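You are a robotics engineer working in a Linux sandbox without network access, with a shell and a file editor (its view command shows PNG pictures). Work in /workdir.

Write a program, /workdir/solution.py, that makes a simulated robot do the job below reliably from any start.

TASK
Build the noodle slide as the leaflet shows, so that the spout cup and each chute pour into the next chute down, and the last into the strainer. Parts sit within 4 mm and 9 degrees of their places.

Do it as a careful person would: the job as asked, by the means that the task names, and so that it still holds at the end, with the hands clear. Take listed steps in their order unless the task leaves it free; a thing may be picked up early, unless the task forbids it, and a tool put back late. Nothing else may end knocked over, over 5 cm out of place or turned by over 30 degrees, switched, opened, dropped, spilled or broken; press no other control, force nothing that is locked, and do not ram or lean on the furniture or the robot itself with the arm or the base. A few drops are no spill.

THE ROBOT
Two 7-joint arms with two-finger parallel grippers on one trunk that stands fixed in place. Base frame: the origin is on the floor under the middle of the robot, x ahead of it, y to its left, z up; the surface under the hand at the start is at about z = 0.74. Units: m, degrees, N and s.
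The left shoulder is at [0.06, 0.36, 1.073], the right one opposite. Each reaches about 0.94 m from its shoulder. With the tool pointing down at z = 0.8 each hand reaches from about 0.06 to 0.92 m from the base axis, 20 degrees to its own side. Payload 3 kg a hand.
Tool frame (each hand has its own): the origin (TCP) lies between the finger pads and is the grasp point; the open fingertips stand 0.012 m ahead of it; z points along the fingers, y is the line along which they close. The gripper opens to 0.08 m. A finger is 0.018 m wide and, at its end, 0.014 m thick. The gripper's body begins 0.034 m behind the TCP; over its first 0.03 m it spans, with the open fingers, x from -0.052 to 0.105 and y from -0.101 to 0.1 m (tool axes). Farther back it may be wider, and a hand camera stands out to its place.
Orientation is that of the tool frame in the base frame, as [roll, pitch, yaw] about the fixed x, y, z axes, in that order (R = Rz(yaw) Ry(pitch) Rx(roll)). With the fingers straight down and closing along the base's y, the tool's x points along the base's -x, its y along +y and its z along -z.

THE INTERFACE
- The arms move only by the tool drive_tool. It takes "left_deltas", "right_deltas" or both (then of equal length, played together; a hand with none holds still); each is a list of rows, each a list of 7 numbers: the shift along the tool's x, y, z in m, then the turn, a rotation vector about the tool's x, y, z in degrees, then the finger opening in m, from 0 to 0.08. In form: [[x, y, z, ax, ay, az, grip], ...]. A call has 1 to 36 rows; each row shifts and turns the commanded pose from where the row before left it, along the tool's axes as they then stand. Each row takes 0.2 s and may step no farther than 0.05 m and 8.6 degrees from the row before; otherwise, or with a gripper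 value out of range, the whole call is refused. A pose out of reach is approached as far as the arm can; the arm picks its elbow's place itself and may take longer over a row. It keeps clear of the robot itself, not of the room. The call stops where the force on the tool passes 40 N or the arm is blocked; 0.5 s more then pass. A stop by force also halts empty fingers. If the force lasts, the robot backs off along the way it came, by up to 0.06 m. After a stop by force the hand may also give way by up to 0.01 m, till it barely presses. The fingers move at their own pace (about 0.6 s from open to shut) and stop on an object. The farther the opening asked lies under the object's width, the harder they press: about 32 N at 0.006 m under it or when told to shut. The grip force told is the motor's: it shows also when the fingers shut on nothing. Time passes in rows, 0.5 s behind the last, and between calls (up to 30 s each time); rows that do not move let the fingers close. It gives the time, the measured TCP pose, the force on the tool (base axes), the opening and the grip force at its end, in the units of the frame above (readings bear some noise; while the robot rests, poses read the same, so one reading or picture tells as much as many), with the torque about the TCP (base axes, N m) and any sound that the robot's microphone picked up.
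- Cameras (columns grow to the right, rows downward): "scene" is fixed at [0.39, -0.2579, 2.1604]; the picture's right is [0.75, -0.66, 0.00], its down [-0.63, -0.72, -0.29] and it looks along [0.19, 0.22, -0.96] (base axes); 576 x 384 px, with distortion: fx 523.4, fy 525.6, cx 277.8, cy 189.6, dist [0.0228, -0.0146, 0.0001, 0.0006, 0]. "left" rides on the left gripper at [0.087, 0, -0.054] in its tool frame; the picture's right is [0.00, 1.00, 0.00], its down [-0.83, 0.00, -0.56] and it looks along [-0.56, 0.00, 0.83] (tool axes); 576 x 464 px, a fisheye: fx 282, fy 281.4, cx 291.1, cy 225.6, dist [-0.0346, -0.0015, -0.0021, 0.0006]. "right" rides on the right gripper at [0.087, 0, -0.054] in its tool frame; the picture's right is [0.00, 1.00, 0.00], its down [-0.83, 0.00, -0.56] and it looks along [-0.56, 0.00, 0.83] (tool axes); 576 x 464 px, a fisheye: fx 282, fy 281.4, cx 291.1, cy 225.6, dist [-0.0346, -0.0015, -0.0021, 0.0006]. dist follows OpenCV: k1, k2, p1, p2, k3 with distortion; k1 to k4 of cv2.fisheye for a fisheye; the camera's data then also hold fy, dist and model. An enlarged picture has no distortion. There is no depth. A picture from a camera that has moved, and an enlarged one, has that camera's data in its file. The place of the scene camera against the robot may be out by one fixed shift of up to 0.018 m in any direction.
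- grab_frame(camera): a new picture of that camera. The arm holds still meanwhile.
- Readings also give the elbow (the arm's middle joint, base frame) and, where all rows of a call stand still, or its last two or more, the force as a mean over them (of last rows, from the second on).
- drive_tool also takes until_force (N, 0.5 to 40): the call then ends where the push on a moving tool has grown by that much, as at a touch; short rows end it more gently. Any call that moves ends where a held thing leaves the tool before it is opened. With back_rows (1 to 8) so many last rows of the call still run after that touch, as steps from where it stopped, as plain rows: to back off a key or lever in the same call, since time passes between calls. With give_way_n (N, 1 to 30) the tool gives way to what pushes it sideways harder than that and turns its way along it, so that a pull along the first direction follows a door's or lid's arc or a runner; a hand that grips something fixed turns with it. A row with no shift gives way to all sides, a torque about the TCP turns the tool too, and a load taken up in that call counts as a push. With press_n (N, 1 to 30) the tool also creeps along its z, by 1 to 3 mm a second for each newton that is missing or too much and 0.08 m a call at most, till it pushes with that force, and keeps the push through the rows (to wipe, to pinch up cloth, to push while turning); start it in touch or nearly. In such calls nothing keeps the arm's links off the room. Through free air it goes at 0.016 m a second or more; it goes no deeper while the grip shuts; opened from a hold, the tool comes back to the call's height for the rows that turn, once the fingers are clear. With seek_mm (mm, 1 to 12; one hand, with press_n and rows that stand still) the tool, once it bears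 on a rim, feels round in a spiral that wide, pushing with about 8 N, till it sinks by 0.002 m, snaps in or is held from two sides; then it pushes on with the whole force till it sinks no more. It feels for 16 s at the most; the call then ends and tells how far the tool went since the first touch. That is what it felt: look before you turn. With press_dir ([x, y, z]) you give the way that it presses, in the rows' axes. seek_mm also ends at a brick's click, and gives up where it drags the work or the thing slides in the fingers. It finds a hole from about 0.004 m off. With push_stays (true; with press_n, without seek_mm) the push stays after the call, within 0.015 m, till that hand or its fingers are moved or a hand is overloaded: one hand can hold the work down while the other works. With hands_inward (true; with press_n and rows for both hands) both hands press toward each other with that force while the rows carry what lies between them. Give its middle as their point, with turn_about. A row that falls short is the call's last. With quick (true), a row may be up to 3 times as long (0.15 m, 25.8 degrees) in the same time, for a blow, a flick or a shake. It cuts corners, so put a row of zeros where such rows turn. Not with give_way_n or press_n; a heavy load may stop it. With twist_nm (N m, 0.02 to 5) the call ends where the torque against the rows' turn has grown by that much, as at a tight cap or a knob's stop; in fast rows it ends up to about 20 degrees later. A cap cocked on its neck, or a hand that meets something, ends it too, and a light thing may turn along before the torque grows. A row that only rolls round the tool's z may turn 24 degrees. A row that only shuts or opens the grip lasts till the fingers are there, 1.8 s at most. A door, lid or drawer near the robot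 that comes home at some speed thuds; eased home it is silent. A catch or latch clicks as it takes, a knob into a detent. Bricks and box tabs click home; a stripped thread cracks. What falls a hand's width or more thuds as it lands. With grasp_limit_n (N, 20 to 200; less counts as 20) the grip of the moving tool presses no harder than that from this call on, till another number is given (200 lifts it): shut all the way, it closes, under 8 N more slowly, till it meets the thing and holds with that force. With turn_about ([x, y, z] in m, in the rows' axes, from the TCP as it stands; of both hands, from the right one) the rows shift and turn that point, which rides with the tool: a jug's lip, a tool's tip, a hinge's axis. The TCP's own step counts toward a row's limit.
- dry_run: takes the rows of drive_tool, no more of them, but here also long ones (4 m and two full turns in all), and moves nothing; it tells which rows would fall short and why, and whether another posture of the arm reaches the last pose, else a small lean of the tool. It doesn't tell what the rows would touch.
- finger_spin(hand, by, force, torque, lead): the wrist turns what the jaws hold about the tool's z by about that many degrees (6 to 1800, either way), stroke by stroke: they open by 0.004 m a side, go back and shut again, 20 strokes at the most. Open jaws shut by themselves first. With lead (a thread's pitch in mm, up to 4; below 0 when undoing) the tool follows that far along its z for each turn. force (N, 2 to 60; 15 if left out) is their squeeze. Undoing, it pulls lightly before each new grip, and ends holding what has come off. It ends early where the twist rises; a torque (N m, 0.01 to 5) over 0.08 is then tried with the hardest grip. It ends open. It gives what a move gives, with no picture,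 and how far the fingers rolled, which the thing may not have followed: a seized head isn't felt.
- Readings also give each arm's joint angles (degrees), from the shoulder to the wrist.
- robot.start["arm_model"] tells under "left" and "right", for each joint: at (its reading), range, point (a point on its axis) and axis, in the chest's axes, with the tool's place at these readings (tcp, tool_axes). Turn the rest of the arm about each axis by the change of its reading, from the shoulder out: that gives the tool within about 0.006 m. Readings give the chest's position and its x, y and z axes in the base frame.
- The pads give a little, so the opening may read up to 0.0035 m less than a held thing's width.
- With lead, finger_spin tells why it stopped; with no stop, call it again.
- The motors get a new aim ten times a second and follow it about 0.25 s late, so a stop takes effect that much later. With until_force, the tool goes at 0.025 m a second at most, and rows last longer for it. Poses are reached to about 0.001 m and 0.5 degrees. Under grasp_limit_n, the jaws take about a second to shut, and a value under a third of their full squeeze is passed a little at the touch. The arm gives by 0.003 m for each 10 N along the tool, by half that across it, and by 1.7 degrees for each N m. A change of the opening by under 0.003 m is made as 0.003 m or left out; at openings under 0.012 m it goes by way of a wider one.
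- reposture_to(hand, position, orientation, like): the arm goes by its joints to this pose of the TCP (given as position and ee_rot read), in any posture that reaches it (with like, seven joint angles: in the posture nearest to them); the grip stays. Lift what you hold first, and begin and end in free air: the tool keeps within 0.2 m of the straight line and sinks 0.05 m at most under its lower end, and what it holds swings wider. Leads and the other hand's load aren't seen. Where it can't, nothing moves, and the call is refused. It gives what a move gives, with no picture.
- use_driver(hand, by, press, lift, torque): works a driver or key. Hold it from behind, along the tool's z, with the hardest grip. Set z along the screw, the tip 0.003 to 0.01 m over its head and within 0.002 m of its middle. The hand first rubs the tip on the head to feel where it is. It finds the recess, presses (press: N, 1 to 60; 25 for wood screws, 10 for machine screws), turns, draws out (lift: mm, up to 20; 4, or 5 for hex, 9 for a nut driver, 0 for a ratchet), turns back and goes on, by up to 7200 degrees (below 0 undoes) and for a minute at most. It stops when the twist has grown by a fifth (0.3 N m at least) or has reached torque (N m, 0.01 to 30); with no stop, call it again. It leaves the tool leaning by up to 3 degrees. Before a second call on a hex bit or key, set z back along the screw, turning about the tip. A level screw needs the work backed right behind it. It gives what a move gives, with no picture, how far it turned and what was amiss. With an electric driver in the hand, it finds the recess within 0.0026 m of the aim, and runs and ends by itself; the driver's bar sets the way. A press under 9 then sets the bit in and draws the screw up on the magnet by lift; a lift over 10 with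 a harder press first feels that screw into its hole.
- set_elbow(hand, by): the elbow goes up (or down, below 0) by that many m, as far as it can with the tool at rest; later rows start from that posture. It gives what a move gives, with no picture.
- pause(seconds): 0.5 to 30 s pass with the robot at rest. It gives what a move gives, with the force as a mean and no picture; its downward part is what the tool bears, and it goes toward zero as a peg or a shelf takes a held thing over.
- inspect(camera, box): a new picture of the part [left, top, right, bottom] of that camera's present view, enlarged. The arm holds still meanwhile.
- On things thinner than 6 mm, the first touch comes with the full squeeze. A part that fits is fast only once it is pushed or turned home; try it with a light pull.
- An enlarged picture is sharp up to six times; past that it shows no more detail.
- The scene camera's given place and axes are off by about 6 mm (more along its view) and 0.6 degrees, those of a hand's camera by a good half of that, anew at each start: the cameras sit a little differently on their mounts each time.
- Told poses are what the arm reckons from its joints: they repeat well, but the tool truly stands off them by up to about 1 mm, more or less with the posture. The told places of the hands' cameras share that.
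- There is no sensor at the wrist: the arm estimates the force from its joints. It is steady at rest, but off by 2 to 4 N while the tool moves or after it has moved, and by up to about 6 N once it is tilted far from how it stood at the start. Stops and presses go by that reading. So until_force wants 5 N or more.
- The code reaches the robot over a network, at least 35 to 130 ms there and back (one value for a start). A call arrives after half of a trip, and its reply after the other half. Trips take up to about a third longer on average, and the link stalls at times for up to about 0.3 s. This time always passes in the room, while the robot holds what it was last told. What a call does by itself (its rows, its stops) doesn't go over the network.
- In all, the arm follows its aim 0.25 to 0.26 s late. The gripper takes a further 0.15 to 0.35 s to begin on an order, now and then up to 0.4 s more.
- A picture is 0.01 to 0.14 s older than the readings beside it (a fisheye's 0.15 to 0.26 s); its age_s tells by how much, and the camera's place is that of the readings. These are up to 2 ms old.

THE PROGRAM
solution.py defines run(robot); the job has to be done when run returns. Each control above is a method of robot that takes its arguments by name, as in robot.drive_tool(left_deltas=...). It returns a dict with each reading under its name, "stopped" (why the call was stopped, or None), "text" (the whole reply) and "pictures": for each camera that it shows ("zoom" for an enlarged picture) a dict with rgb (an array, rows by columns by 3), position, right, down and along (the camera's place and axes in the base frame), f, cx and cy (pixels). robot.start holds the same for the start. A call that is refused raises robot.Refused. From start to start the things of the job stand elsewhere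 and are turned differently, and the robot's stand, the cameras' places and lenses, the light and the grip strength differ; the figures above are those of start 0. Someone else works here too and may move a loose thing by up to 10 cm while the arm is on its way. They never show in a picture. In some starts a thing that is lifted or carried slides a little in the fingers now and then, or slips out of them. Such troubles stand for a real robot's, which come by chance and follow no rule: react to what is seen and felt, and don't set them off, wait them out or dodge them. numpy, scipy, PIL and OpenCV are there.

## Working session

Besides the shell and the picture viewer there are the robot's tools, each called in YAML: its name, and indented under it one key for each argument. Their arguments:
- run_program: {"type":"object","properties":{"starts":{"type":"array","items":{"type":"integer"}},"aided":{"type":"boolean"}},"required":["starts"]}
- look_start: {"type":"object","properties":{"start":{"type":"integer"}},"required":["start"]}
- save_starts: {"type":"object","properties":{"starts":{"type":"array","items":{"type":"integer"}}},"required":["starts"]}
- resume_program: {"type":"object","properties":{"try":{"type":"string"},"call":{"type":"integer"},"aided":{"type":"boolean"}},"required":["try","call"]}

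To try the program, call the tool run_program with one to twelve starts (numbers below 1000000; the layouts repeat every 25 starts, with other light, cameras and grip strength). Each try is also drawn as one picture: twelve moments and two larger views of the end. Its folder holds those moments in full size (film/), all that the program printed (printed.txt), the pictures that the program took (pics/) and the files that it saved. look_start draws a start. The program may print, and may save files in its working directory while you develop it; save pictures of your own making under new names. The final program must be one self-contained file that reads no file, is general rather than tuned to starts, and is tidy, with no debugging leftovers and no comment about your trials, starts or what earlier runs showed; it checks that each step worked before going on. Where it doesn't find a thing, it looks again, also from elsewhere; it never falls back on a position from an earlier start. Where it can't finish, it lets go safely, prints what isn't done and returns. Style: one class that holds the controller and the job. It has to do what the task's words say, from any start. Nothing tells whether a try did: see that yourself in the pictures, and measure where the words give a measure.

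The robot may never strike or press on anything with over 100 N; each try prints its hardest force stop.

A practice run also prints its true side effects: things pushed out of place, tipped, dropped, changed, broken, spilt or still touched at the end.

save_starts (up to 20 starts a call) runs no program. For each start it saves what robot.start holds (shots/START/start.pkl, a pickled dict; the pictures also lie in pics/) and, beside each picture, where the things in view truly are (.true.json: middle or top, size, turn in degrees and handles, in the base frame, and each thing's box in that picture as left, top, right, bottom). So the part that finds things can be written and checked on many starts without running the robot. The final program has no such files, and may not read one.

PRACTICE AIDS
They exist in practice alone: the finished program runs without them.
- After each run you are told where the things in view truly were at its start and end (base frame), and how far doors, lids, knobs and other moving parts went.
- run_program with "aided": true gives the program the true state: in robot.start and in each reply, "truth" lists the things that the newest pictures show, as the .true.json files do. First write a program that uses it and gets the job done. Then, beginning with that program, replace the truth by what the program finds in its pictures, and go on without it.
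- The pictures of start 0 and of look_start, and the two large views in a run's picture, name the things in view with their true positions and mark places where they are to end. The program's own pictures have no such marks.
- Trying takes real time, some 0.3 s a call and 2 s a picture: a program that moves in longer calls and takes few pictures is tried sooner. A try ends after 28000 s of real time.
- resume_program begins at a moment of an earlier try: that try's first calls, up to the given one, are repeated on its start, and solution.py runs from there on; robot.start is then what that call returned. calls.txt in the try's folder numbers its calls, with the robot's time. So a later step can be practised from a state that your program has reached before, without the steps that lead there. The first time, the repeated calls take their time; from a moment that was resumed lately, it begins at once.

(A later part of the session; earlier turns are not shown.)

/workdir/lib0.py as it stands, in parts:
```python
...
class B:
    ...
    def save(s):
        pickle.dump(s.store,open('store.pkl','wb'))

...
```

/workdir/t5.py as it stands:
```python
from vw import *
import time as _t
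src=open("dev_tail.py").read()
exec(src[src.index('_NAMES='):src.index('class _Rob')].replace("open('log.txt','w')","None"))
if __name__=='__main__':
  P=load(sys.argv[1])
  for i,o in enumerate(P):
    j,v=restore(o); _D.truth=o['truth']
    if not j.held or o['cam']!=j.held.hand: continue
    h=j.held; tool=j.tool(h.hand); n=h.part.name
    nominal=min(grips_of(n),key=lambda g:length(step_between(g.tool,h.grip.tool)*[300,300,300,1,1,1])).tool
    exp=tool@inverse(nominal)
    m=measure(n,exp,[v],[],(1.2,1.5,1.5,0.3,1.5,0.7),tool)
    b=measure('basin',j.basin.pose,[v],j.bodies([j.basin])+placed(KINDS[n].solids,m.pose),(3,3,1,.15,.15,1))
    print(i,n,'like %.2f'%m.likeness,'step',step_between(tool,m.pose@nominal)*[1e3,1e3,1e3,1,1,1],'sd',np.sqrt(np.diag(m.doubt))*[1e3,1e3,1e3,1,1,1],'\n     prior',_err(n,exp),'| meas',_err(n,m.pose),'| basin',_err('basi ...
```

```bash
cd /workdir; cat src/10_geometry.py src/30_arm.py
```

```text
# ---------------------------------------------------------------- poses

def pose(place=(0, 0, 0), turn=(0, 0, 0)):
    """4 x 4 poses from places and rotation vectors in degrees; either may be a stack."""
    place, turn = np.broadcast_arrays(np.array(place, float), np.array(turn, float))
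    out = np.tile(np.eye(4), place.shape[:-1] + (1, 1))
    matrices = Rotation.from_rotvec(np.radians(turn).reshape(-1, 3)).as_matrix()
    out[..., :3, :3] = matrices.reshape(place.shape + (3,))
    out[..., :3, 3] = place
    return out


def upright(place=(0, 0, 0), yaw=0.0):
    return pose(place, np.multiply.outer(yaw, UP))


def pointing(place=(0, 0, 0), yaw=0.0, tilt=0.0):
    """A tool pose: fingers down, then leaned away from the camera's side, then turned."""
    return upright(place, yaw) @ pose(turn=np.multiply.outer(180.0 - np.array(tilt), [0, 1, 0]))


def raised(at, height):
    return pose(np.multiply.outer(height, UP)) @ at


def nudged(at, steps):
    """The pose after steps of a shift and a turn each, in its own axes."""
    return at @ pose(steps[..., :3], steps[..., 3:])


def inverse(at):
    return np.linalg.inv(at)


def apply(at, points):
    return np.asarray(points, float) @ at[..., :3, :3].swapaxes(-1, -2) + at[..., None, :3, 3]


def place_of(at):
    return at[..., :3, 3]


def yaw_of(at):
    return np.degrees(np.arctan2(at[..., 1, 0], at[..., 0, 0]))


def heading_of(tool):
    return np.degrees(np.arctan2(-tool[0, 1], tool[1, 1]))


def lean_of(at):
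    return np.degrees(np.arccos(np.clip(at[..., 2, 2], -1, 1)))


def has_fallen(at):
    return lean_of(at) > 8


def turn_of(at):
    return np.degrees(Rotation.from_matrix(at[..., :3, :3]).as_rotvec())


def step_between(first, second):
    """The step that nudges the first pose to the second."""
    way = inverse(first) @ second
    return np.concatenate([place_of(way), turn_of(way)], -1)


def is_near(first, second):
    step = step_between(first, second)
    return length(step[:3]) < 7 * MM and length(step[3:]) < 7


def wrap(angle, period=360.0):
    return (angle + period / 2) % period - period / 2


def ramp(value, low, high):
    return np.clip((value - low) / (high - low), 0, 1)


def length(vectors):
    return np.sqrt(np.sum(np.square(vectors), axis=-1))


def unit(vectors):
    return vectors / (length(vectors)[..., None] + 1e-12)


def dot(first, second):
    return np.sum(first * second, axis=-1)


def spread_evenly(weights, count):
    """Indices of so many items, each drawn by its weight."""
    total = np.cumsum(weights)
    return np.searchsorted(total, (np.arange(count) + 0.5) / count * total[-1])


# ---------------------------------------------------------------- solids

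def solid(outline, colour=None, place=(0, 0, 0), turn=(0, 0, 0), form="round", core=(0, 0), drawn=True):
    """A body swept round its z axis from an outline of (radius, height) pairs, all in mm.

    The colour is one name, or one for each side of the outline. The form is "round",
    "half" (only y <= 0 is there) or "square". A core stretches the body by that much to
    both sides along x and y. The edges of a drawn body are sharp enough to measure by.
    """
    outline, core = np.array(outline, float) * MM, np.array(core, float) * MM
    reach = core + outline[:, 0].max()
    return Record(
        outline=outline, form=form, core=core, drawn=drawn, pose=pose(np.array(place) * MM, turn),
        colours=colour if isinstance(colour, tuple) else (colour,) * len(outline),
        low=np.array([-reach[0], -reach[1], outline[:, 1].min()]),
        high=np.array([reach[0], 0.0 if form == "half" else reach[1], outline[:, 1].max()]))


def block(low, high, colour=None, turn=(0, 0, 0)):
    """A box between two corners in mm, turned about its middle."""
    middle, half = np.add(high, low) / 2, np.subtract(high, low) / 2
    side = half[:2].min()
    outline = [(0, -half[2]), (side, -half[2]), (side, half[2]), (0, half[2])]
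    return solid(outline, colour, middle, turn, "square", half[:2] - side)


def sides(outline):
    return zip(outline, np.roll(outline, -1, 0))


def ring(body, radius, height, spacing):
    """Evenly spaced points and their tangents on one ring of a solid."""
    if body.form == "half":
        angle = np.linspace(-np.pi, 0, 33)
        line = radius * np.stack([np.cos(angle), np.sin(angle)], 1)
    elif body.form == "square" or radius <= 0:
        line = np.array([(1, 1), (-1, 1), (-1, -1), (1, -1), (1, 1)]) * (body.core + radius)
    else:
        angle = (np.arange(65) + 0.5) * np.pi / 32
        circle = np.stack([np.cos(angle), np.sin(angle)], 1)
        line = radius * circle + np.sign(circle) * body.core
    return along_line(np.column_stack([line, np.full(len(line), height)]), spacing)


def along_line(line, spacing):
    pieces = np.diff(line, axis=0)
    ends = np.cumsum(length(pieces))
    count = int(ends[-1] / spacing + 0.5)
    way = (np.arange(count) + 0.5) * ends[-1] / max(count, 1)
    piece = np.searchsorted(ends, way)
    tangents = unit(pieces)[piece]
    return line[piece + 1] - tangents * (ends[piece] - way)[:, None], tangents


def surface(solids, spacing):
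    """Points on the solids, with their normals and colours."""
    points, normals, colours = [], [], []
    for body in solids:
        outline = body.outline.copy()
        outline[outline[:, 0] == 0, 0] = -body.core.min()
        for (first, second), colour in zip(sides(outline), body.colours):
            rows = int(np.ceil(length(second - first) / spacing))
            out, up = unit(second - first)[::-1] * [1, -1]
            for share in (np.arange(rows) + 0.5) / rows:
                on, tangents = ring(body, *(first + share * (second - first)), spacing)
                points.append(apply(body.pose, on))
                normals.append((out * np.cross(tangents, UP) + up * UP) @ body.pose[:3, :3].T)
                colours += [colour or ""] * len(on)
    return np.concatenate(points), np.concatenate(normals), np.array(colours)


def upright_lines(body, first, second, eye):
    """The lines between two rings that show as edges: corners, cut lips and silhouettes."""
    angles, stretch = [], 1.0
    if body.form == "square" and first[0] and second[0]:
        angles, stretch = list(np.radians([45, 135, 225, 315])), 2 ** 0.5
    elif body.form == "half" and (first[0] or second[0]):
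        angles = [0.0, np.pi]
    if body.form != "square" and first[0] and second[0] and second[1] > first[1] and not body.core.any():
        radius = first[0] + (second[0] - first[0]) * (eye[2] - first[1]) / (second[1] - first[1])
        if abs(radius) < length(eye[:2]):
            grazing = np.arctan2(eye[1], eye[0]) + np.array([-1, 1]) * np.arccos(radius / length(eye[:2]))
            angles += [angle for angle in grazing if body.form == "round" or np.sin(angle) < 0]
    ways = [stretch * np.array([np.cos(angle), np.sin(angle)]) for angle in angles]
    return [np.array([[*(way * radius + np.sign(way) * body.core), height] for radius, height in (first, second)])
            for way in ways]


def edges(solids, eye, spacing):
    """Points and tangents on the drawn solids' edges, as seen from the eye."""
    points, tangents = [], []
    for body in solids:
        seen_from = apply(inverse(body.pose), eye)[0]
        for first, second in sides(body.outline) if body.drawn else ():
            pieces = [ring(body, *first, spacing)] if first[0] else []
            pieces += [along_line(line, spacing) for line in upright_lines(body, first, second, seen_from)]
            points += [apply(body.pose, on) for on, _ in pieces]
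            tangents += [along @ body.pose[:3, :3].T for _, along in pieces]
    return np.concatenate(points), np.concatenate(tangents)


def solid_distance(body, points):
    """Signed distance to a solid from points in its own frame."""
    flat = np.maximum(np.abs(points[:, :2]) - body.core, 0)
    radius = flat.max(1) if body.form == "square" else length(flat)
    nearest, inside = np.full(len(points), np.inf), np.zeros(len(points), bool)
    closed = np.where((body.outline == 0) & [True, False], -1.0, body.outline)
    for (r0, z0), (r1, z1) in sides(closed):
        dr, dz, wr, wz = r1 - r0, z1 - z0, radius - r0, points[:, 2] - z0
        share = np.clip((wr * dr + wz * dz) / (dr * dr + dz * dz), 0, 1)
        nearest = np.minimum(nearest, (wr - share * dr) ** 2 + (wz - share * dz) ** 2)
        if dz:
            inside ^= ((wz < 0) != (wz < dz)) & (wr < wz * dr / dz)
    distance = np.sqrt(nearest) * np.where(inside, -1, 1)
    return np.maximum(distance, points[:, 1]) if body.form == "half" else distance


def placed(solids, at):
    """The solids, each with the pose that takes base points into its own frame."""
    return [(body, inverse(at @ body.pose)) for body in solids]


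def touches(balls, bodies):
    """Whether any of the balls (x, y, z, radius) cuts one of the placed solids."""
    low, high = (balls[:, :3] - balls[:, 3:]).min(0), (balls[:, :3] + balls[:, 3:]).max(0)
    for body, into in bodies:
        middle = (np.add(body.low, body.high) / 2 - place_of(into)) @ into[:3, :3]
        half = (body.high - body.low) / 2 @ np.abs(into[:3, :3])
        if (middle + half < low).any() or (middle - half > high).any():
            continue
        near = balls[(np.abs(balls[:, :3] - middle) < half + balls[:, 3:]).all(1)]
        if len(near) and (solid_distance(body, apply(into, near[:, :3])) < near[:, 3]).any():
            return True
    return False


def hidden(points, eye, bodies):
    """Which points the placed solids hide from the eye."""
    out = np.zeros(len(points), bool)
    rays, distance = unit(eye - points), length(eye - points)
    for body, into in bodies:
        start, ray = apply(into, points), rays @ into[:3, :3].T + 1e-9
        to_low, to_high = (body.low - start) / ray, (body.high - start) / ray
        enter = np.maximum(np.minimum(to_low, to_high).max(1), 1.0 * MM)
        leave = np.minimum(np.maximum(to_low, to_high).min(1), distance)
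        cut = np.flatnonzero((leave > enter) & ~out)
        if len(cut):
            chord = (leave - enter)[cut]
            steps = np.linspace(0, 1, int(np.clip(chord.max() / (1.5 * MM), 3, 40)))
            along = enter[cut, None] + chord[:, None] * steps
            samples = start[cut, None] + along[..., None] * ray[cut, None]
            depth = solid_distance(body, samples.reshape(-1, 3)).reshape(along.shape)
            out[cut] = depth.min(1) < -0.3 * MM
    return out


# ---------------------------------------------------------------- the arms

UPPER_ARM, FOREARM, ELBOW_OFFSET, WRIST_OFFSET, HAND_LENGTH = 0.316, 0.384, 0.0825, 0.088, 0.207
FINGER_BALL = 2 * MM
CAMERA = pose((0.0866, 0, -0.054), (0, -34.2, 0))
PARKED_ARM = [block((-700, -125, -25), (125, 125, 500))]


def balls_over(solids, spacing):
    """Balls (x, y, z, radius) that cover the solids' surface."""
    points = surface(solids, spacing)[0]
    return np.column_stack([points, np.full(len(points), spacing / 2)])


def balls_along(start, end, radius, count):
    return np.column_stack([np.linspace(start, end, count), np.full(count, radius)])


def moved(balls, poses):
    """The balls at each of the poses, in one list."""
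    points = apply(poses, balls[:, :3]).reshape(-1, 3)
    return np.column_stack([points, np.resize(balls[:, 3], len(points))])


FINGER = balls_over([block((-9, 0, -8), (9, 14.5, 12)), block((-9, 2, -16), (9, 20, -8)),
                     block((-10, 4, -34), (10, 26, -16))], 2 * FINGER_BALL)
PALM = np.vstack([
    balls_over([block((-18, -101, -60), (18, 101, -35)), block((-29, -101, -110), (29, 101, -60))], 9 * MM),
    balls_over([block((-52, -18, -81), (-29, 18, -45)), block((81, -12, -78), (105, 12, -54), turn=(0, -34, 0))],
               6 * MM),
    balls_along((0.03, 0, -0.094), (0.083, 0, -0.075), 0.012, 7),
    balls_along((0, 0, -0.135), (0, 0, -0.27), 0.05, 6),
    balls_along((0, 0.04, -0.13), (0, 0.07, -0.13), 0.028, 3)])


def hand_balls(*openings):
    finger = np.vstack([FINGER + [0, opening / 2, 0, 0] for opening in openings])
    return np.vstack([PALM, finger, finger * [1, -1, 1, 1]])


def angle_about(axis, first, second):
    return np.degrees(np.arctan2(dot(np.cross(first, second), axis), dot(first, second)))


def posture(shoulder, tools):
    """The arm with its elbow up at these tool poses: joint angles, wrist and elbow."""
    upper, lower = np.hypot(UPPER_ARM, ELBOW_OFFSET), np.hypot(FOREARM, ELBOW_OFFSET)
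    along = tools[..., :3, 2]
    flange = place_of(tools) - HAND_LENGTH * along - shoulder
    forearm = unit(unit(flange) - 0.6 * UP)
    for _ in range(8):
        offset = unit(forearm - dot(forearm, along)[..., None] * along)
        wrist = flange - WRIST_OFFSET * offset
        span, outward = length(wrist), unit(wrist * [1, 1, 0])
        rise = np.arcsin(wrist[..., 2] / span)
        lift = rise + np.arccos(np.clip((upper ** 2 + span ** 2 - lower ** 2) / (2 * upper * span), -1, 1))
        drop = rise - np.arccos(np.clip((lower ** 2 + span ** 2 - upper ** 2) / (2 * lower * span), -1, 1))
        upper_slope = lift + np.arctan2(ELBOW_OFFSET, UPPER_ARM)
        lower_slope = drop - np.arctan2(ELBOW_OFFSET, FOREARM)
        forearm = np.cos(lower_slope)[..., None] * outward + np.sin(lower_slope)[..., None] * UP
    side = -np.sign(shoulder[1])
    joints = np.stack([
        side * np.degrees(np.arctan2(outward[..., 1], outward[..., 0])),
        90 - np.degrees(upper_slope),
        np.zeros_like(span),
        np.degrees(upper_slope - lower_slope),
        side * angle_about(forearm, np.cross(UP, outward), unit(np.cross(forearm, along))),
        np.degrees(np.arccos(np.clip(dot(forearm, along), -1, 1))),
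        wrap(side * angle_about(along, -offset, tools[..., :3, 0]) + 45) - 45], -1)
    elbow = upper * (np.cos(lift)[..., None] * outward + np.sin(lift)[..., None] * UP)
    return Record(joints=joints, wrist=shoulder + wrist, elbow=shoulder + elbow, hinge=unit(np.cross(forearm, along)))


def strain(joints):
    """How awkward the joint angles are: 0 at ease, infinite where they aren't safely in reach."""
    easy = np.array([(-80, 80), (-70, 75), (-1, 1), (65, 155), (-60, 60), (30, 140), (-150, 70)])
    limit = np.array([(-150, 150), (-90, 92), (-2, 2), (38, 168), (-130, 130), (18, 168), (-200, 110)])
    share = ((joints[..., None] - easy) / (limit - easy)).max(-1).clip(0)
    return np.where(share.max(-1) > 1, np.inf, share ** 2 @ [1, 1, 1, 6, 2, 3, 1.5])


def arm_balls(arm):
    """Balls over the forearm, which is wide along the wrist's hinge."""
    middles = arm.wrist + np.linspace(0, 1, 8)[:, None, None] * (arm.elbow - arm.wrist)
    points = np.vstack([middles, middles[:3] + 0.065 * arm.hinge, middles[:3] - 0.065 * arm.hinge]).reshape(-1, 3)
    return np.column_stack([points, np.full(len(points), 0.07)])


def is_free(shoulder, tools, balls, margin, bodies):
    """Whether the arm reaches the tool poses, with the balls that ride on it clear of the bodies by the margin."""
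    arm = posture(shoulder, tools)
    return (np.isfinite(strain(arm.joints)).all()
            and not touches(np.vstack([moved(balls + [0, 0, 0, margin], tools), arm_balls(arm)]), bodies))


def glide(shoulder, start, end, stride=0.047):
    """Tool poses on the way from start to end; the hand turns about the upright the way that its wrist allows."""
    joints = posture(shoulder, np.array([start, end])).joints
    wrist_turn = -np.sign(shoulder[1]) * np.diff(joints[:, 0] - joints[:, 6])[0]
    spin = wrist_turn + wrap(heading_of(end) - heading_of(start) - wrist_turn)
    swing, shift = turn_of(upright(yaw=-spin) @ end @ inverse(start)), place_of(end) - place_of(start)
    count = int(max(length(shift), np.radians(abs(spin) + length(swing)) * 0.33) / stride) + 1
    shares = np.arange(1, count + 1) / count
    poses = upright(yaw=spin * shares) @ pose(turn=np.outer(shares, swing)) @ start
    poses[:, :3, 3] = place_of(start) + np.outer(shares, shift)
    return poses


def drawn_in(shoulder, at, radius, height, plumb):
    """The tool pose at no less than this height, no farther out than the radius and, if asked, pointing down."""
    out = (place_of(at) - shoulder) * [1, 1, 0]
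    at = pointing(place_of(at), heading_of(at)) if plumb else at
    return pose(-unit(out) * max(length(out) - radius, 0) + UP * max(height - at[2, 3], 0)) @ at


def route(shoulder, start, goal, balls, bodies, lowest=0.0):
    """Corners of a free way to the goal: up, across and down, as low as may be. None if there is none."""
    leaving = 1 * MM if is_free(shoulder, start[None], balls, 2 * MM, bodies) else -1.5 * MM
    for height in np.arange(max(min(start[2, 3], goal[2, 3]), lowest), 1.3, 0.025):
        for radius, plumb in ((1.0, False), (0.76, False), (0.64, False), (0.74, True)):
            corners = [start, *(drawn_in(shoulder, at, radius, height, plumb) for at in (start, goal)), goal]
            if all(is_free(shoulder, glide(shoulder, *corners[leg:leg + 2], 0.015), balls, margin, bodies)
                   for leg, margin in ((1, 12 * MM), (0, leaving), (2, 1 * MM))):
                return [at for before, at in zip(corners, corners[1:-1]) if not np.allclose(at, before)] + [goal]
    return None


def above(tool, height=HOVER):
    """The pose from which open fingers come down to this one without moving along the line on which they close."""
    return pose(height * unit(UP - tool[2, 1] * tool[:3, 1])) @ tool


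def entry(grip):
    """The tool's pose on a part where it leaves the way from above."""
    return grip.tool @ pose(-25 * MM * grip.pinch * UP)


def laden(name, grip):
    """Balls over a hand that holds a part, in the tool's frame."""
    return np.vstack([hand_balls(grip.width), moved(outline_balls(name), inverse(grip.tool))])


@lru_cache(maxsize=None)
def outline_balls(name):
    return balls_over(KINDS[name].solids, 5 * MM)


@lru_cache(maxsize=None)
def grips_of(name, fallen=False):
    """All ways to grip a kind: the tool's pose in its frame, its width there, the opening to come by, and a cost.

    A round part can turn in the fingers, so a spout had best point to the camera's side.
    """
    grips, own = [], placed(KINDS[name].solids, pose())
    for way in KINDS[name].fallen_holds if fallen else KINDS[name].holds:
        azimuths = np.arange(0, 360, way.period or (5 if fallen else AZIMUTH_STEP))
        balls = hand_balls(way.width + 12 * MM) if fallen else PALM
        for tilt in range(-105, 106, 15) if fallen else range(-50, 51, 10):
            rise = 12 * MM * np.cos(np.radians(tilt)) + 9 * MM * np.sin(np.radians(abs(tilt)))
            for tool in way.tips @ pointing(rise * UP, azimuths, tilt) @ pose(-way.short * UP):
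                cost = way.cost + (tilt / (25 if tilt > 0 else 45)) ** 2
                cost += 3 * ramp(tool[0, 0], 0.45, 0.15) * (KINDS[name].spouted and not fallen)
                if not touches(moved(balls, tool), own):
                    grips += [Record(tool=tool, pinch=way.pinch, width=way.width, opening=way.width + 2 * gap,
                                     cost=cost + extra) for gap, extra in ((9 * MM, 0), (4 * MM, 2))]
    return grips


def grips_at(name, at):
    """The grips that come from above and close nearly level, for a kind at this pose."""
    grips = grips_of(name, has_fallen(at))
    _, slopes, sinks = (at @ [grip.tool for grip in grips])[:, 2, :3].T
    level = abs(slopes) <= abs(slopes).min() + 0.15
    return [grip for grip, fit in zip(grips, level & (sinks < 0)) if fit]


def fitting_turns(name, at):
    """The poses in which a kind fits the same place."""
    return at @ upright(yaw=np.arange(0, 360, KINDS[name].period or AZIMUTH_STEP))
```

```bash
cd /workdir; cat dev_tail.py drop_tail.py; sed -n 85,137p runs/062_start2008/calls.txt | tr '\n' ';'; echo; ls runs/062_start2008/pics/*.png | xargs -n1 basename | tr '\n' ' '; ls runs/062_start2008/film; cat ed.py; cat t63.py
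```

```text
# ======================= DEV ONLY
import pickle as _pk, time as _t, traceback as _tb, functools as _ft
np.set_printoptions(precision=1, suppress=True, linewidth=220)
_NAMES={'noodle basin':'basin','bamboo chute':'chute','spout cup lid':'lid','water pump':'pump','noodle strainer':'strainer','relish dish':'dish','noodle slide leaflet':'leaflet'}
_D=Record(truth=[],log=open('log.txt','w'),pics=[],job=None,calls=0,clock=0,depth=0)
_T0=_t.time()
def _L(*a):
    print('%4d %6.1f %5.0f'%(_D.calls,_D.clock,_t.time()-_T0),' '*_D.depth,*a,file=_D.log,flush=True)
def _true(name,near):
    best=None
    for x in _D.truth or []:
        if _NAMES.get(x['name'],x['name'])==name and 'centre' in x:
            yaw=x['yaw']+(90 if name in('blue tray','leaflet') else 0); o={'chute':-0.0014,'spout cup':0.0128,'leaflet':0.048}.get(name,0)
            a=upright([x['centre'][0]-o*np.cos(np.radians(yaw)),x['centre'][1]-o*np.sin(np.radians(yaw)),x['foot_top_z'][0]],yaw)
            d=length(place_of(a)-place_of(near))
            if best is None or d<best[0]: best=(d,a,x)
    return best
def _err(name,at):
    b=_true(name,at)
    if not b: return 'no truth'
    mid=apply(at,model(name).middle*[0,0,1])[0]; e=mid-place_of(b[1]); e[2]=at[2,3]-b[1][2,3]
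    return 'err %s yaw %.1f lean %.1f/%s'%(e*1000,wrap(yaw_of(at)-yaw_of(b[1]),KINDS[name].period or 90) if KINDS[name].period or name=='pump' else 0,lean_of(at),b[2].get('tilt'))
def _watch(old,out):
    j=_D.job; held=None
    if j.held:
        h=j.held.hand; at=pose(out[h+'_position']); at[:3,:3]=Rotation.from_euler('xyz',out[h+'_ee_rot'],degrees=True).as_matrix()
        t=_true(j.held.part.name,at@inverse(j.held.grip.tool))
        if t and t[0]<0.08:
            held=t[2]; rel=apply(inverse(at),held['centre'])[0]*1000
            if getattr(_D,'rel',None) is None or _D.rel[0] is not j.held: _D.rel=(j.held,rel)
            elif length(rel-_D.rel[1])>2.5: _L('!!SLID',held['name'],rel-_D.rel[1],'tilt',held.get('tilt'),'z',held['foot_top_z'][0]); _D.rel=(j.held,rel)
    for x in _D.truth:
        if x is held or 'centre' not in x: continue
        c=[y for y in old or [] if y['name']==x['name'] and 'centre' in y]
        if not c or len(c)<sum(y['name']==x['name'] for y in _D.truth): continue
        y=min(c,key=lambda y:length(np.subtract(y['centre'],x['centre']))); d=np.subtract(x['centre'],y['centre'])*1000
        if length(d)>4 or abs(x.get('tilt',0)-y.get('tilt',0))>5: _L('!!MOVED',x['name'],d,'to',x['centre'],'yaw',y.get('yaw'),x.get('yaw'),'tilt',x.get('tilt'),'foot',x.get('foot_top_z',[0])[0],[(h,out[h+'_position']) for h in HANDS])
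class _Rob:
    def __init__(s,r): s.r=r; s.start=r.start; s.Refused=r.Refused; _D.truth=r.start.get('truth')
    def __getattr__(s,n):
        def f(**k):
            out=getattr(s.r,n)(**k); _D.calls+=1; _D.clock=out.get('clock',_D.clock)
            if out.get('truth') is not None:
                _old=_D.truth; _D.truth=out['truth']
                if 'clock' in out: _watch(_old,out)
            if n=='grab_frame':
                p=dict(out['pictures'][k['camera']]); p['rgb']=cv2.imencode('.png',p['rgb'])[1]
                _D.pics.append(dict(cam=k['camera'],pic=p,truth=out.get('truth'),call=_D.calls,state=_state()))
                _L('PIC',len(_D.pics)-1,k['camera'])
            elif n=='drive_tool':
                h='left' if 'left_deltas' in k else 'right'; o={a:b for a,b in k.items() if 'deltas' not in a and a!='press_dir'}
                extra=[l for l in out['text'].split('\n') if l.strip() and not l.startswith(('left_','right_','chest','clock'))]
                j=_D.job; at=pose(out[h+'_position']); at[:3,:3]=Rotation.from_euler('xyz',out[h+'_ee_rot'],degrees=True).as_matrix()
                dj=np.array(out[h+'_joint angles'])-posture(j.shoulder[h],at).joints
                if o or out['stopped'] or abs(dj).max()>45 or (h=='left' and j.things[2].pose is not None and out['left_elbow'][1]>j.things[2].pose[1,3]+0.19) or any('sound' in l.lower() for l in extra): _L('drive',h,len(k[h+'_deltas']),o,np.array(out[h+'_position'])*1000,'F',np.array(out[h+'_ft_force']),'w',out[h+'_gripper_width'],'N',out[h+'_finger_force'],'stop:',out['stopped'] and ('force' if 'as much as was asked' in out['stopped'] else out['stopped']),[l for l in extra if 'sound' in l.lower()], ('DJ',dj,out[h+'_joint angles']) if abs(dj).max()>45 else '',('ELBOW',out['left_elbow']) if h=='left'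 and j.things[2].pose is not None and out['left_elbow'][1]>j.things[2].pose[1,3]+0.19 else '')
            else: _L(n,k,out['stopped'])
            return out
        return f
def _state():
    j=_D.job
    d={k:v for k,v in vars(j).items() if k not in('robot','reading')}
    d['reading']={k:v for k,v in j.reading.items() if k not in('pictures','text','truth','arm_model')}
    return _pk.dumps(d)
def _wrap(name,after=None):
    f=getattr(NoodleSlide,name)
    def g(self,*a,**k):
        t0=_t.process_time(); _D.depth+=1
        try: r=f(self,*a,**k)
        except Exception as e:
            _D.depth-=1; _L(name,'RAISES',repr(e)); raise
        _D.depth-=1
        _L(name,after(self,a,r) if after else '','cpu %.1f'%(_t.process_time()-t0)); return r
    setattr(NoodleSlide,name,g)
_best_fit=best_fit; _examine=examine
def _show(tag,name,expected,m): _L(' ',tag,name,'like %.2f share %.2f'%(m.likeness,m.share),'step',step_between(expected,m.pose)*[1e3,1e3,1e3,1,1,1],_err(name,m.pose))
def best_fit(name,expected,views,others,plays):
    m=_best_fit(name,expected,views,others,plays); _show('fit%d'%len(views),name,expected,m); return m
def examine(name,at,views,others):
    m=_examine(name,at,views,others)
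    if len(views)==1: _show('exam',name,at,m)
    return m
def _way(s,a,w):
    return w and '%s %s final=%s effort %.1f tilt %.0f open %.0f/%.0f along %.0f'%(w.part.name,w.hand,w.final,w.effort,(180-lean_of(w.grip.tool))*np.sign(-w.grip.tool[2,0]),w.grip.opening*1000,w.grip.width*1000,w.grip.tool[0,3]*1000)
_wrap('plan',_way)
_wrap('find',lambda s,a,r:(a[0].name,r and (np.round(place_of(a[0].pose),3).tolist(),_err(a[0].name,a[0].pose))))
_wrap('calibrate',lambda s,a,r:(len(a[0]),[place_of(m)*1e3 for m in s.mount.values()],_err('basin',s.basin.pose)))
_wrap('slide_basin',lambda s,a,r:(a[0],place_of(a[1][-1]).tolist(),yaw_of(a[1][-1]),_err('basin',s.basin.pose))); _wrap('plan_clearing',lambda s,a,r:r.part.name)
_wrap('lower',lambda s,a,r:'twist %s gap %.1f'%(r,1000*(s.held.part.pose[2,3]-a[0][2,3]))+' '+_err(s.held.part.name,a[0]))
_wrap('fetch',lambda s,a,r:'w %.1f '%(1000*s.reading[s.held.hand+'_gripper_width'])+_err(s.held.part.name,s.held.part.pose))
_wrap('deliver',lambda s,a,r:'==== open %d'%len(s.open_steps())); _wrap('look_for',lambda s,a,r:a[0].name)
_wrap('check_held',lambda s,a,r:_err(s.held.part.name,s.held.part.pose)); _wrap('check_slide'); _wrap('withdraw'); _wrap('draw_basin_near'); _wrap('survey'); _wrap('put_aside')
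def _verdict():
    T=[]
    for t in [_D.job.robot.r.grab_frame(camera='scene').get('truth')]+[p['truth'] for p in _D.pics[:-4:-1]]:
        T+=[x for x in t or [] if 'centre' in x and not any(y['name']==x['name'] and length(np.subtract(y['centre'],x['centre']))<0.02 for y in T)]
    if not T: return
    _D.truth=T; b=_true('basin',pose())[1]; out=[]
    for name,seat in STEPS:
        t=_true(name,b@seat)
        if not t: out.append(name+' unseen'); continue
        e=place_of(t[1])-place_of(b@seat); y=wrap(yaw_of(t[1])-yaw_of(b@seat),KINDS[name].period or 90) if KINDS[name].period or name=='pump' else 0
        _L('END',name,e*1000,'yaw',y,'tilt',t[2].get('tilt'))
        if length(e)>0.003 or abs(y)>6 or t[2].get('tilt',0)>4: out.append('%s %.0fmm %.0f/%s'%(name,length(e)*1000,y,t[2].get('tilt')))
    print('VERDICT',out[:3] or 'ok')
def run(robot):
    _D.job=j=NoodleSlide(_Rob(robot))
    try: j.run()
    except Exception as e: _L(_tb.format_exc()); print('CRASH',repr(e))
    _pk.dump(_D.pics,open('pics.pkl','wb'))
    _verdict()
    _L('wall %.0f'%(_t.time()-_T0),'cpu %.0f'%_t.process_time())
_fetch0=NoodleSlide.fetch
def _fetch1(self,way):
    _fetch0(self,way)
    k=int(abs(self.robot.start['left_position'][0])*1e4)
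    if not hasattr(_D,'drops'): _D.drops=[1,2,3][k%3]; _D.n=0
    n=self.held.part.name; h=self.held.hand
    if n=='chute' and self.setbacks==0:
        _D.n+=1
        if _D.n!=_D.drops: return
        tool=self.tool(h); a=50
        goals=[raised(tool@pose(turn=(s*a,0,0)),0.04) for s in ((1,-1) if k%2 else (-1,1))]
        goals=[g for g in goals if is_free(self.shoulder[h],glide(self.shoulder[h],tool,g),laden(n,self.held.grip),3*MM,self.obstacles(h))]
        if not goals: _L('##NO DROP',n); _D.drops+=1; return
        goal=goals[0]
        self.drive(h,[goal],rest=2)
        w=0.08; _L('##DROP',n,a)
        self.robot.r.drive_tool(**{h+'_deltas':[[0,0,0,0,0,0,w],[0,0,0,0,0,0,w],[0,0,0,0,0,0,w],[0,0,-0.045,0,0,0,w],[0,0,-0.01,0,0,0,w],[0,0,0,0,0,0,w],[0,0,0,0,0,0,w],[0,0,0,0,0,0,0.0]]})
        self.drive(h,rest=1)
NoodleSlide.fetch=_fetch1
85 177.0 s grab_frame;86 181.1 s drive_tool;87 183.9 s drive_tool;88 183.9 s grab_frame;89 187.4 s drive_tool;90 188.7 s drive_tool;91 189.7 s drive_tool;92 194.3 s drive_tool;93 194.3 s grab_frame;94 195.6 s drive_tool;95 197.4 s drive_tool;96 198.8 s drive_tool;97 200.8 s drive_tool;98 200.8 s grab_frame;99 205.5 s drive_tool;100 206.8 s set_elbow;101 206.8 s grab_frame;102 210.3 s drive_tool;103 212.1 s drive_tool;104 213.1 s drive_tool;105 215.4 s drive_tool;106 217.6 s drive_tool;107 220.4 s drive_tool;108 220.4 s grab_frame;109 223.9 s drive_tool;110 223.9 s grab_frame;111 233.1 s drive_tool;112 233.2 s grab_frame;113 236.7 s drive_tool;114 238.3 s drive_tool;115 239.3 s drive_tool;116 243.8 s drive_tool;117 243.9 s grab_frame;118 245.2 s drive_tool;119 247.1 s drive_tool;120 249.1 s drive_tool;121 249.1 s grab_frame;122 253.3 s drive_tool;123 254.4 s set_elbow;124 254.4 s grab_frame;125 257.9 s drive_tool;126 259.3 s drive_tool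;127 260.2 s drive_tool;128 266.4 s drive_tool;129 266.5 s grab_frame;130 267.7 s drive_tool;131 269.7 s drive_tool;132 271.7 s drive_tool;133 271.7 s grab_frame;134 279.6 s drive_tool;135 279.7 s grab_frame;136 283.1 s drive_tool;137 285.0 s drive_tool;
000_left.png 000_right.png 000_scene.png 005_right.png 007_right.png 010_right.png 013_right.png 017_left.png 019_left.png 022_left.png 024_left.png 029_left.png 039_right.png 042_right.png 044_right.png 048_right.png 054_right.png 066_right.png 069_right.png 075_right.png 079_right.png 082_right.png 088_right.png 092_right.png 095_right.png 101_right.png 105_right.png 109_left.png 115_left.png 120_left.png 124_left.png 132_left.png 134_left.png 137_left.png 142_left.png 147_left.png 150_left.png 156_left.png 160_left.png 163_left.png 168_left.png 173_left.png 175_left.png 181_left.png 185_left.png 187_left.png 193_left.png 00_0s.png
01_19s.png
02_64s.png
03_86s.png
04_108s.png
05_127s.png
06_154s.png
07_184s.png
08_218s.png
09_260s.png
10_313s.png
11_365s.png
def sub(path, old, new, count=1):
    s=open(path).read()
    assert s.count(old)>=1, (path, old)
    assert count!=1 or s.count(old)==1, ('many', old)
    open(path,'w').write(s.replace(old,new))
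def between(path, first, last, new):
    s=open(path).read(); a=s.index(first); b=s.index(last,a+1)
    open(path,'w').write(s[:a]+new+s[b:])
J='src/50_job.py'; K='src/20_kit.py'; A='src/30_arm.py'; V='src/40_vision.py'; G='src/10_geometry.py'; H='src/00_head.py'
from t5 import *
run=sys.argv[1]
P=load(run); j=restore(P[-1])[0]
if j.held: j.held.part.pose=upright((0.61,-0.25,0.744)); j.held=None
for p in j.parts:
    if p.pose is None: p.pose=p.last_seen
p=[p for p in j.parts if p.name=='chute' and p.seat is None][0]; seat=j.open_steps()[0][1]; j.setbacks=1
def tell():
    w=j.plan(p,seat); return '-' if not w else ('L' if has_fallen(w.end) else 'S')+{3:'p',30:'f',46:'n'}[round(w.grip.width*1e3)]
t0=time.time(); print(run,'as it lay',tell(),'%.0fs'%(time.time()-t0),flush=True)
c=place_of(j.trays[1].pose)
for dx,dy in ((0,-0.06),(0.02,0.05)):
    out=[]; t0=time.time()
    for yaw in range(0,360,30):
        p.pose=upright((c[0]+dx,c[1]+dy,0.744),yaw)@at_rest('chute',(78,-2,0)); out.append(tell())
    print(dx,dy,' '.join(out),'%.0fs each'%((time.time()-t0)/12),flush=True)
```

```bash
cd /workdir; python3 -c "
from PIL import Image
d='runs/062_start2008/pics/'
ims=[Image.open(d+n).convert('RGB') for n in ('124_left.png','132_left.png','134_left.png','137_left.png')]
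W,H=ims[0].size
m=Image.new('RGB',(2*W,2*H))
for i,im in enumerate(ims): m.paste(im,((i%2)*W,(i//2)*H))
m.save('v/m2008.png')"; cat t5.py; cat src/40_vision.py | sed -n 150,400p
```

```text
from vw import *
import time as _t
src=open("dev_tail.py").read()
exec(src[src.index('_NAMES='):src.index('class _Rob')].replace("open('log.txt','w')","None"))
if __name__=='__main__':
  P=load(sys.argv[1])
  for i,o in enumerate(P):
    j,v=restore(o); _D.truth=o['truth']
    if not j.held or o['cam']!=j.held.hand: continue
    h=j.held; tool=j.tool(h.hand); n=h.part.name
    nominal=min(grips_of(n),key=lambda g:length(step_between(g.tool,h.grip.tool)*[300,300,300,1,1,1])).tool
    exp=tool@inverse(nominal)
    m=measure(n,exp,[v],[],(1.2,1.5,1.5,0.3,1.5,0.7),tool)
    b=measure('basin',j.basin.pose,[v],j.bodies([j.basin])+placed(KINDS[n].solids,m.pose),(3,3,1,.15,.15,1))
    print(i,n,'like %.2f'%m.likeness,'step',step_between(tool,m.pose@nominal)*[1e3,1e3,1e3,1,1,1],'sd',np.sqrt(np.diag(m.doubt))*[1e3,1e3,1e3,1,1,1],'\n     prior',_err(n,exp),'| meas',_err(n,m.pose),'| basin',_err('basin',b.pose))
        shown = ~hidden(points, eye, shape.own)
        patches.append(points[spread_evenly(shown + 1e-9, per_colour)])
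        areas.append(weights.sum() * shown.mean())
    points, tangents = edges(shape.solids, eye, spacing)
    shown = (length(np.cross(tangents, unit(points - eye))) > 0.3) & ~hidden(points, eye, shape.own)
    say = np.diag(ramp(np.array(areas) / (sum(areas) + 1.0), 0.0, 0.03))
    return Record(patches=np.vstack(patches), says=np.repeat(say, per_colour, 0), points=points[shown],
                  tangents=tangents[shown],
                  channels=np.repeat([COLOURS.index(colour) for colour in shape.palette], per_colour))


@lru_cache(maxsize=None)
def stock_sketch(name, mark, azimuth, elevation):
    shape = model(name, mark)
    eye = shape.middle + apply(upright(yaw=azimuth) @ pose(turn=(0, -elevation, 0)), [0.3, 0, 0])[0]
    drawn = sketch(shape, eye, 24, shape.size / 35)
    every = slice(None, None, len(drawn.points) // 110 + 1)
    drawn.points, drawn.tangents = drawn.points[every], drawn.tangents[every]
    return drawn


def edge_normals(view, drawn, poses):
    """Where a sketch's edge points show, and the angles of their normals there."""
    columns, rows = project(view, drawn.points, poses)
    next_columns, next_rows = project(view, drawn.points + 0.5 * MM * drawn.tangents, poses)
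    return columns, rows, np.arctan2(next_columns - columns, rows - next_rows)


def evidence(view, drawn, poses, blur, with_edges=True):
    """For each pose, what the view shows of a sketch's colours and edges, and what it could show."""
    maps, free = blurred(view, blur), view.free.ravel()
    out = np.zeros((2, len(poses), drawn.says.shape[1] + 1))
    at = pixels(view, *project(view, drawn.patches, poses))
    out[:, :, :-1] = (maps[drawn.channels, at] * free[at]) @ drawn.says / 255, free[at] @ drawn.says
    if with_edges:
        columns, rows, angles = edge_normals(view, drawn, poses)
        at, slants = pixels(view, columns, rows), np.round(angles / np.pi * SLANTS).astype(int) % SLANTS
        out[:, :, -1] = (maps[len(COLOURS) + slants, at] * free[at]).sum(1) / 255, free[at].sum(1)
    return out


def agreements(found):
    """From 0 to 1 for each colour and for the edges; what is hardly seen counts little."""
    return (found[0] + 1.2) / (found[1] + 6)


def likeness(found):
    """The agreement in colours times that in edges."""
    means = agreements(found)
    return np.exp(np.log(means[:, :-1]).mean(1)) * means[:, -1]


def rough_likeness(name, poses, views, vagueness, mark=False, with_edges=True):
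    """The likeness of a kind at many poses, by stock sketches and with edges spread by the vagueness."""
    shape = model(name, mark)
    found = np.zeros((2, len(poses), len(shape.palette) + 1))
    for view in views:
        way = np.einsum("ni,nij->nj", place_of(view.camera) - place_of(poses), poses[:, :3, :3]) - shape.middle
        azimuth = np.round(np.degrees(np.arctan2(way[:, 1], way[:, 0])) / 15) * 15
        elevation = np.round(np.degrees(np.arcsin(unit(way)[:, 2])) / 15) * 15
        sides_seen, which = np.unique(azimuth + 1j * elevation, return_inverse=True)
        blur = vagueness * view.lens.fx / np.median(length(way))
        for index, side in enumerate(sides_seen):
            chosen = np.flatnonzero(which == index)
            drawn = stock_sketch(name, mark, side.real, side.imag)
            found[:, chosen] += evidence(view, drawn, poses[chosen], blur, with_edges)
    return likeness(found)


def settle(name, pivots, inner, views, play, tries):
    """The likest place near each pivot, by a random search that narrows. The kind stands at inner from its pivot."""
    chance = np.random.default_rng(0)
    lever = length(middle_of(name, inner)) + model(name).size / 4
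    vagueness, shrink = max(*play[:3], np.radians(min(play[3:].max(), 10)) * lever / 2), 1.0
    while True:
        steps = chance.normal(size=(len(pivots), tries, 6)) * play * shrink
        steps[:, 0] = 0
        tried = nudged(pivots[:, None], steps)
        scores = rough_likeness(name, tried.reshape(-1, 4, 4) @ inner, views, 0.6 * vagueness * shrink)
        scores = scores.reshape(-1, tries)
        pivots = tried[np.arange(len(pivots)), scores.argmax(1)]
        shrink *= 0.7
        if vagueness * shrink < 0.6 * MM:
            return pivots, scores.max(1)


def exact_sketch(name, at, view, others, mark=False):
    """A kind's sketch for one view, less what the hand and the other things hide."""
    shape, eye = model(name, mark), place_of(view.camera)
    own_eye = apply(inverse(at), eye)[0]
    scale = view.lens.fx / length(own_eye - shape.middle)
    drawn = sketch(shape, own_eye, 60, min(2.2 / scale, shape.size / 25))
    shown = [in_sight(view, points, at) & ~hidden(apply(at, points), eye, others)
             for points in (drawn.patches, drawn.points)]
    return Record(patches=drawn.patches, channels=drawn.channels, says=drawn.says * shown[0][:, None],
                  points=drawn.points[shown[1]], tangents=drawn.tangents[shown[1]], view=view, scale=scale,
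                  share=shown[1].sum() / max(len(shown[1]), 1))


def edge_misses(drawn, at, reach):
    """For a sketch's edge points: where they are, the way across them, and how far that way an edge shows."""
    view, points = drawn.view, apply(at, drawn.points)
    across = unit(np.cross(drawn.tangents @ at[:3, :3].T, points - place_of(view.camera)))
    steps = np.linspace(-reach, reach, 17)
    lines = [np.float32(here[:, None] + (there - here)[:, None] * steps / reach)
             for here, there in zip(project(view, points, pose()), project(view, points + reach * across, pose()))]
    right, down = (cv2.remap(slope, *lines, cv2.INTER_LINEAR) for slope in view.gradients)
    angles = edge_normals(view, drawn, at)[2][:, None, None]
    strength = length(right * np.cos(angles) + down * np.sin(angles))
    askew = length(down * np.cos(angles) - right * np.sin(angles))
    before, middle, after = strength[:, :-2], strength[:, 1:-1], strength[:, 2:]
    peaks = (middle > before) & (middle >= after) & (middle > 0.015) & (askew[:, 1:-1] < 0.5 * middle)
    best = np.argmax(peaks * np.sqrt(middle) * np.exp(-2 * (steps[1:-1] / reach) ** 2), 1)
    before, middle, after, found = (values[np.arange(len(best)), best] for values in (before, middle, after, peaks))
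    miss = steps[best + 1] + 0.5 * (before - after) / (before - 2 * middle + after - 1e-9) * (steps[1] - steps[0])
    weight = np.minimum(middle / 0.06, 1) / (1 + (2.5 * miss / reach) ** 2) ** 2
    return points[found], across[found], miss[found], weight[found]


def sharpen(sketches, pivot, inner, expected, play):
    """The pivot that lays the sketches' edges on the views', held to the expected one by its play, and its doubt.

    Blur and shade make a thing look a little larger or smaller, so each view may swell it by a fraction of a mm.
    """
    stiffness = np.diag(play ** -2.0)
    for reach in (4.0, 3.0, 3.0, 2.2, 2.2, 2.2):
        normal, pull = stiffness.copy(), stiffness @ step_between(pivot, expected)
        for drawn in sketches:
            points, across, miss, weight = edge_misses(drawn, pivot @ inner, reach / drawn.scale)
            if len(points) > 5:
                points, across = apply(inverse(pivot), points), across @ pivot[:3, :3]
                swell = unit(dot(across, points - points.mean(0))) * len(points) ** 0.5
                rows = np.column_stack([across, np.radians(np.cross(points, across)), miss, swell])
                sums = rows.T * weight * (drawn.scale / 1.2) ** 2 @ rows
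                sums -= np.outer(sums[7], sums[7]) / (sums[7, 7] + (0.4 * MM) ** -2)
                normal += sums[:6, :6]
                pull += sums[:6, 6]
        pivot = nudged(pivot, np.linalg.solve(normal, pull))
    return pivot, np.linalg.inv(normal)


def measure(name, expected, views, others, play, pivot=None):
    """A kind's pose near an expected one, its doubt, its likeness in all and in edges, and how much of it shows.

    The play, in mm and degrees, tells how far it may have shifted along and turned about the pivot's axes.
    """
    pivot = upright(middle_of(name, expected)) if pivot is None else pivot
    inner, play = inverse(pivot) @ expected, np.multiply(play, [MM, MM, MM, 1, 1, 1])
    rough = settle(name, pivot[None], inner, views, play * 0.7, 150)[0][0]
    sketches = [exact_sketch(name, rough @ inner, view, others) for view in views]
    fine, doubt = sharpen([drawn for drawn in sketches if len(drawn.points)], rough, inner, pivot, play)
    found = sum(evidence(drawn.view, drawn, (fine @ inner)[None], 1) for drawn in sketches)
    return Record(pose=fine @ inner, doubt=doubt, likeness=likeness(found)[0], in_edges=agreements(found)[0, -1],
                  share=max(drawn.share for drawn in sketches))


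def best_fit(name, expected, views, others, plays):
    """Measures with more and more play; a looser fit counts only if it is clearly the better one."""
    fits = [measure(name, expected, views, others, play) for play in plays]
    return fits[np.argmax([fit.likeness / 1.2 ** index for index, fit in enumerate(fits)])]


def is_gone(name, at, view, others):
    """Whether a kind's rarest colour is plainly missing from where a near view should show it."""
    found = evidence(view, exact_sketch(name, at, view, others), at[None], 2, with_edges=False)
    shown, possible = found[:, 0, 0]
    return length(place_of(view.camera) - place_of(at)) < 0.3 and shown < 0.15 * possible - 4


def turned_by_mark(name, at, views):
    """The pose turned about its own axis to where the kind's mark shows best."""
    turned = at @ upright(yaw=np.arange(-0.5, 0.5, 1 / 120) * KINDS[name].period)
    return turned[np.argmax(rough_likeness(name, turned, views, 1.2 * MM, mark=True))]


def trued_by_spout(name, at, views, others):
    """The pose turned a little about its axis, if the kind has a spout and near views plainly show it to one side."""
    sketches = [exact_sketch(name, at, view, others, mark=True) for view in views if KINDS[name].spouted]
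    sketches = [drawn for drawn in sketches if len(drawn.points) > 75 and drawn.scale > 1.2 / MM]
    if not sketches:
        return at
    turns = np.arange(-18, 19)
    turned = at @ upright(yaw=turns)
    scores = agreements(sum(evidence(drawn.view, drawn, turned, 1) for drawn in sketches))[:, -1]
    return turned[np.argmax(scores)] if scores.max() > 1.2 * scores[abs(turns) <= 3].max() else at


def examine(name, at, views, others):
    """Measures a loose thing in the nearest views that show it."""
    views = sorted(views, key=lambda view: length(place_of(view.camera) - place_of(at))
                   + (in_sight(view, model(name).points[::20], at).mean() < 0.3))[:3]
    plays = FALLEN_PLAYS if has_fallen(at) else np.multiply(STANDING_PLAYS, [1] * 5 + [KINDS[name].period > 0 or 0.01])
    fits = [best_fit(name, at, views, others, plays)]
    if KINDS[name].marked:
        fits.append(measure(name, turned_by_mark(name, fits[0].pose, views), views, others, plays[-1]))
    return max(fits, key=lambda fit: fit.likeness)


def near_colour(colour, middles, views, clearing=0.0):
    """Which points have the colour close by in most of the views that show them, but not on a ring of this radius."""
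    channel, angles = COLOURS.index(colour), np.radians(np.arange(0, 360, 15))[:, None]
    votes, voters = np.zeros((2, len(middles)))
    for view in views:
        gaps = cv2.distanceTransform(np.uint8((view.colours[channel] < 150) | ~view.free), cv2.DIST_L2, 3).ravel()
        columns, rows = project(view, middles, pose())
        at, scale = pixels(view, columns, rows), view.lens.fx / length(middles - place_of(view.camera))
        shown, close = view.free.ravel()[at], gaps[at] < 0.03 * scale
        if clearing:
            about = pixels(view, columns + clearing * scale * np.cos(angles), rows + clearing * scale * np.sin(angles))
            close &= view.colours[channel].ravel()[about].mean(0) < 20
        votes += shown & close
        voters += shown
    return votes > 0.45 * voters


def at_rest(name, fall):
    """A kind's pose after a fall, with its middle over the origin and its lowest point on the floor."""
    at = pose(turn=fall)
    return pose(-np.append(middle_of(name, at)[:2], apply(at, model(name).points)[:, 2].min())) @ at


def search(name, rest, spots, step, views):
    """Of a kind at rest in any turn on a grid of spots, the few poses that settle into the best likeness.

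    A part of one plain colour would match any cloth of that colour, so it has to stand out from what is round it.
    """
    shape, period = model(name), 360 if has_fallen(rest) else KINDS[name].period
    size, plain = shape.size, len(shape.palette) == 1 and bool(KINDS[name].holds)
    colour = max(shape.palette, key=list(shape.colours).count) if has_fallen(rest) else shape.palette[0]
    spots = spots[near_colour(colour, spots + middle_of(name, rest) * UP, views, 0.6 * size * plain)]
    if not len(spots):
        return []
    count = int(np.radians(period) * size / 2.5 / step) + 1 if period > 90 else 1
    pivots = upright(spots[:, None], np.arange(count) * period / count).reshape(-1, 4, 4)
    match = rough_likeness(name, pivots @ rest, views, 0.6 * step, with_edges=False)
    pivots = pivots[np.argsort(-match)[:4000]]
    match = rough_likeness(name, pivots @ rest, views, 0.6 * step)
    extent = apply(pivots, np.array([[-1, 0, 0], [1, 0, 0]]) * size / 3 * (period > 90))
    seeds = []
    while len(seeds) < 25 and match.max() > 0:
        seeds.append(pivots[np.argmax(match)])
        match[length(extent - extent[np.argmax(match)]).max(1) < 2.5 * step] = 0
    give = [4 * MM, 10, 5] if has_fallen(rest) else [1 * MM, 0, 0]
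    play = np.array([step, step, *give, np.degrees(2.5 * step / size)]) * 0.7
    seeds, match = settle(name, np.array(seeds), rest, views, play, 60 if has_fallen(rest) else 30)
    return seeds[np.argsort(-match)[:3]] @ rest
```

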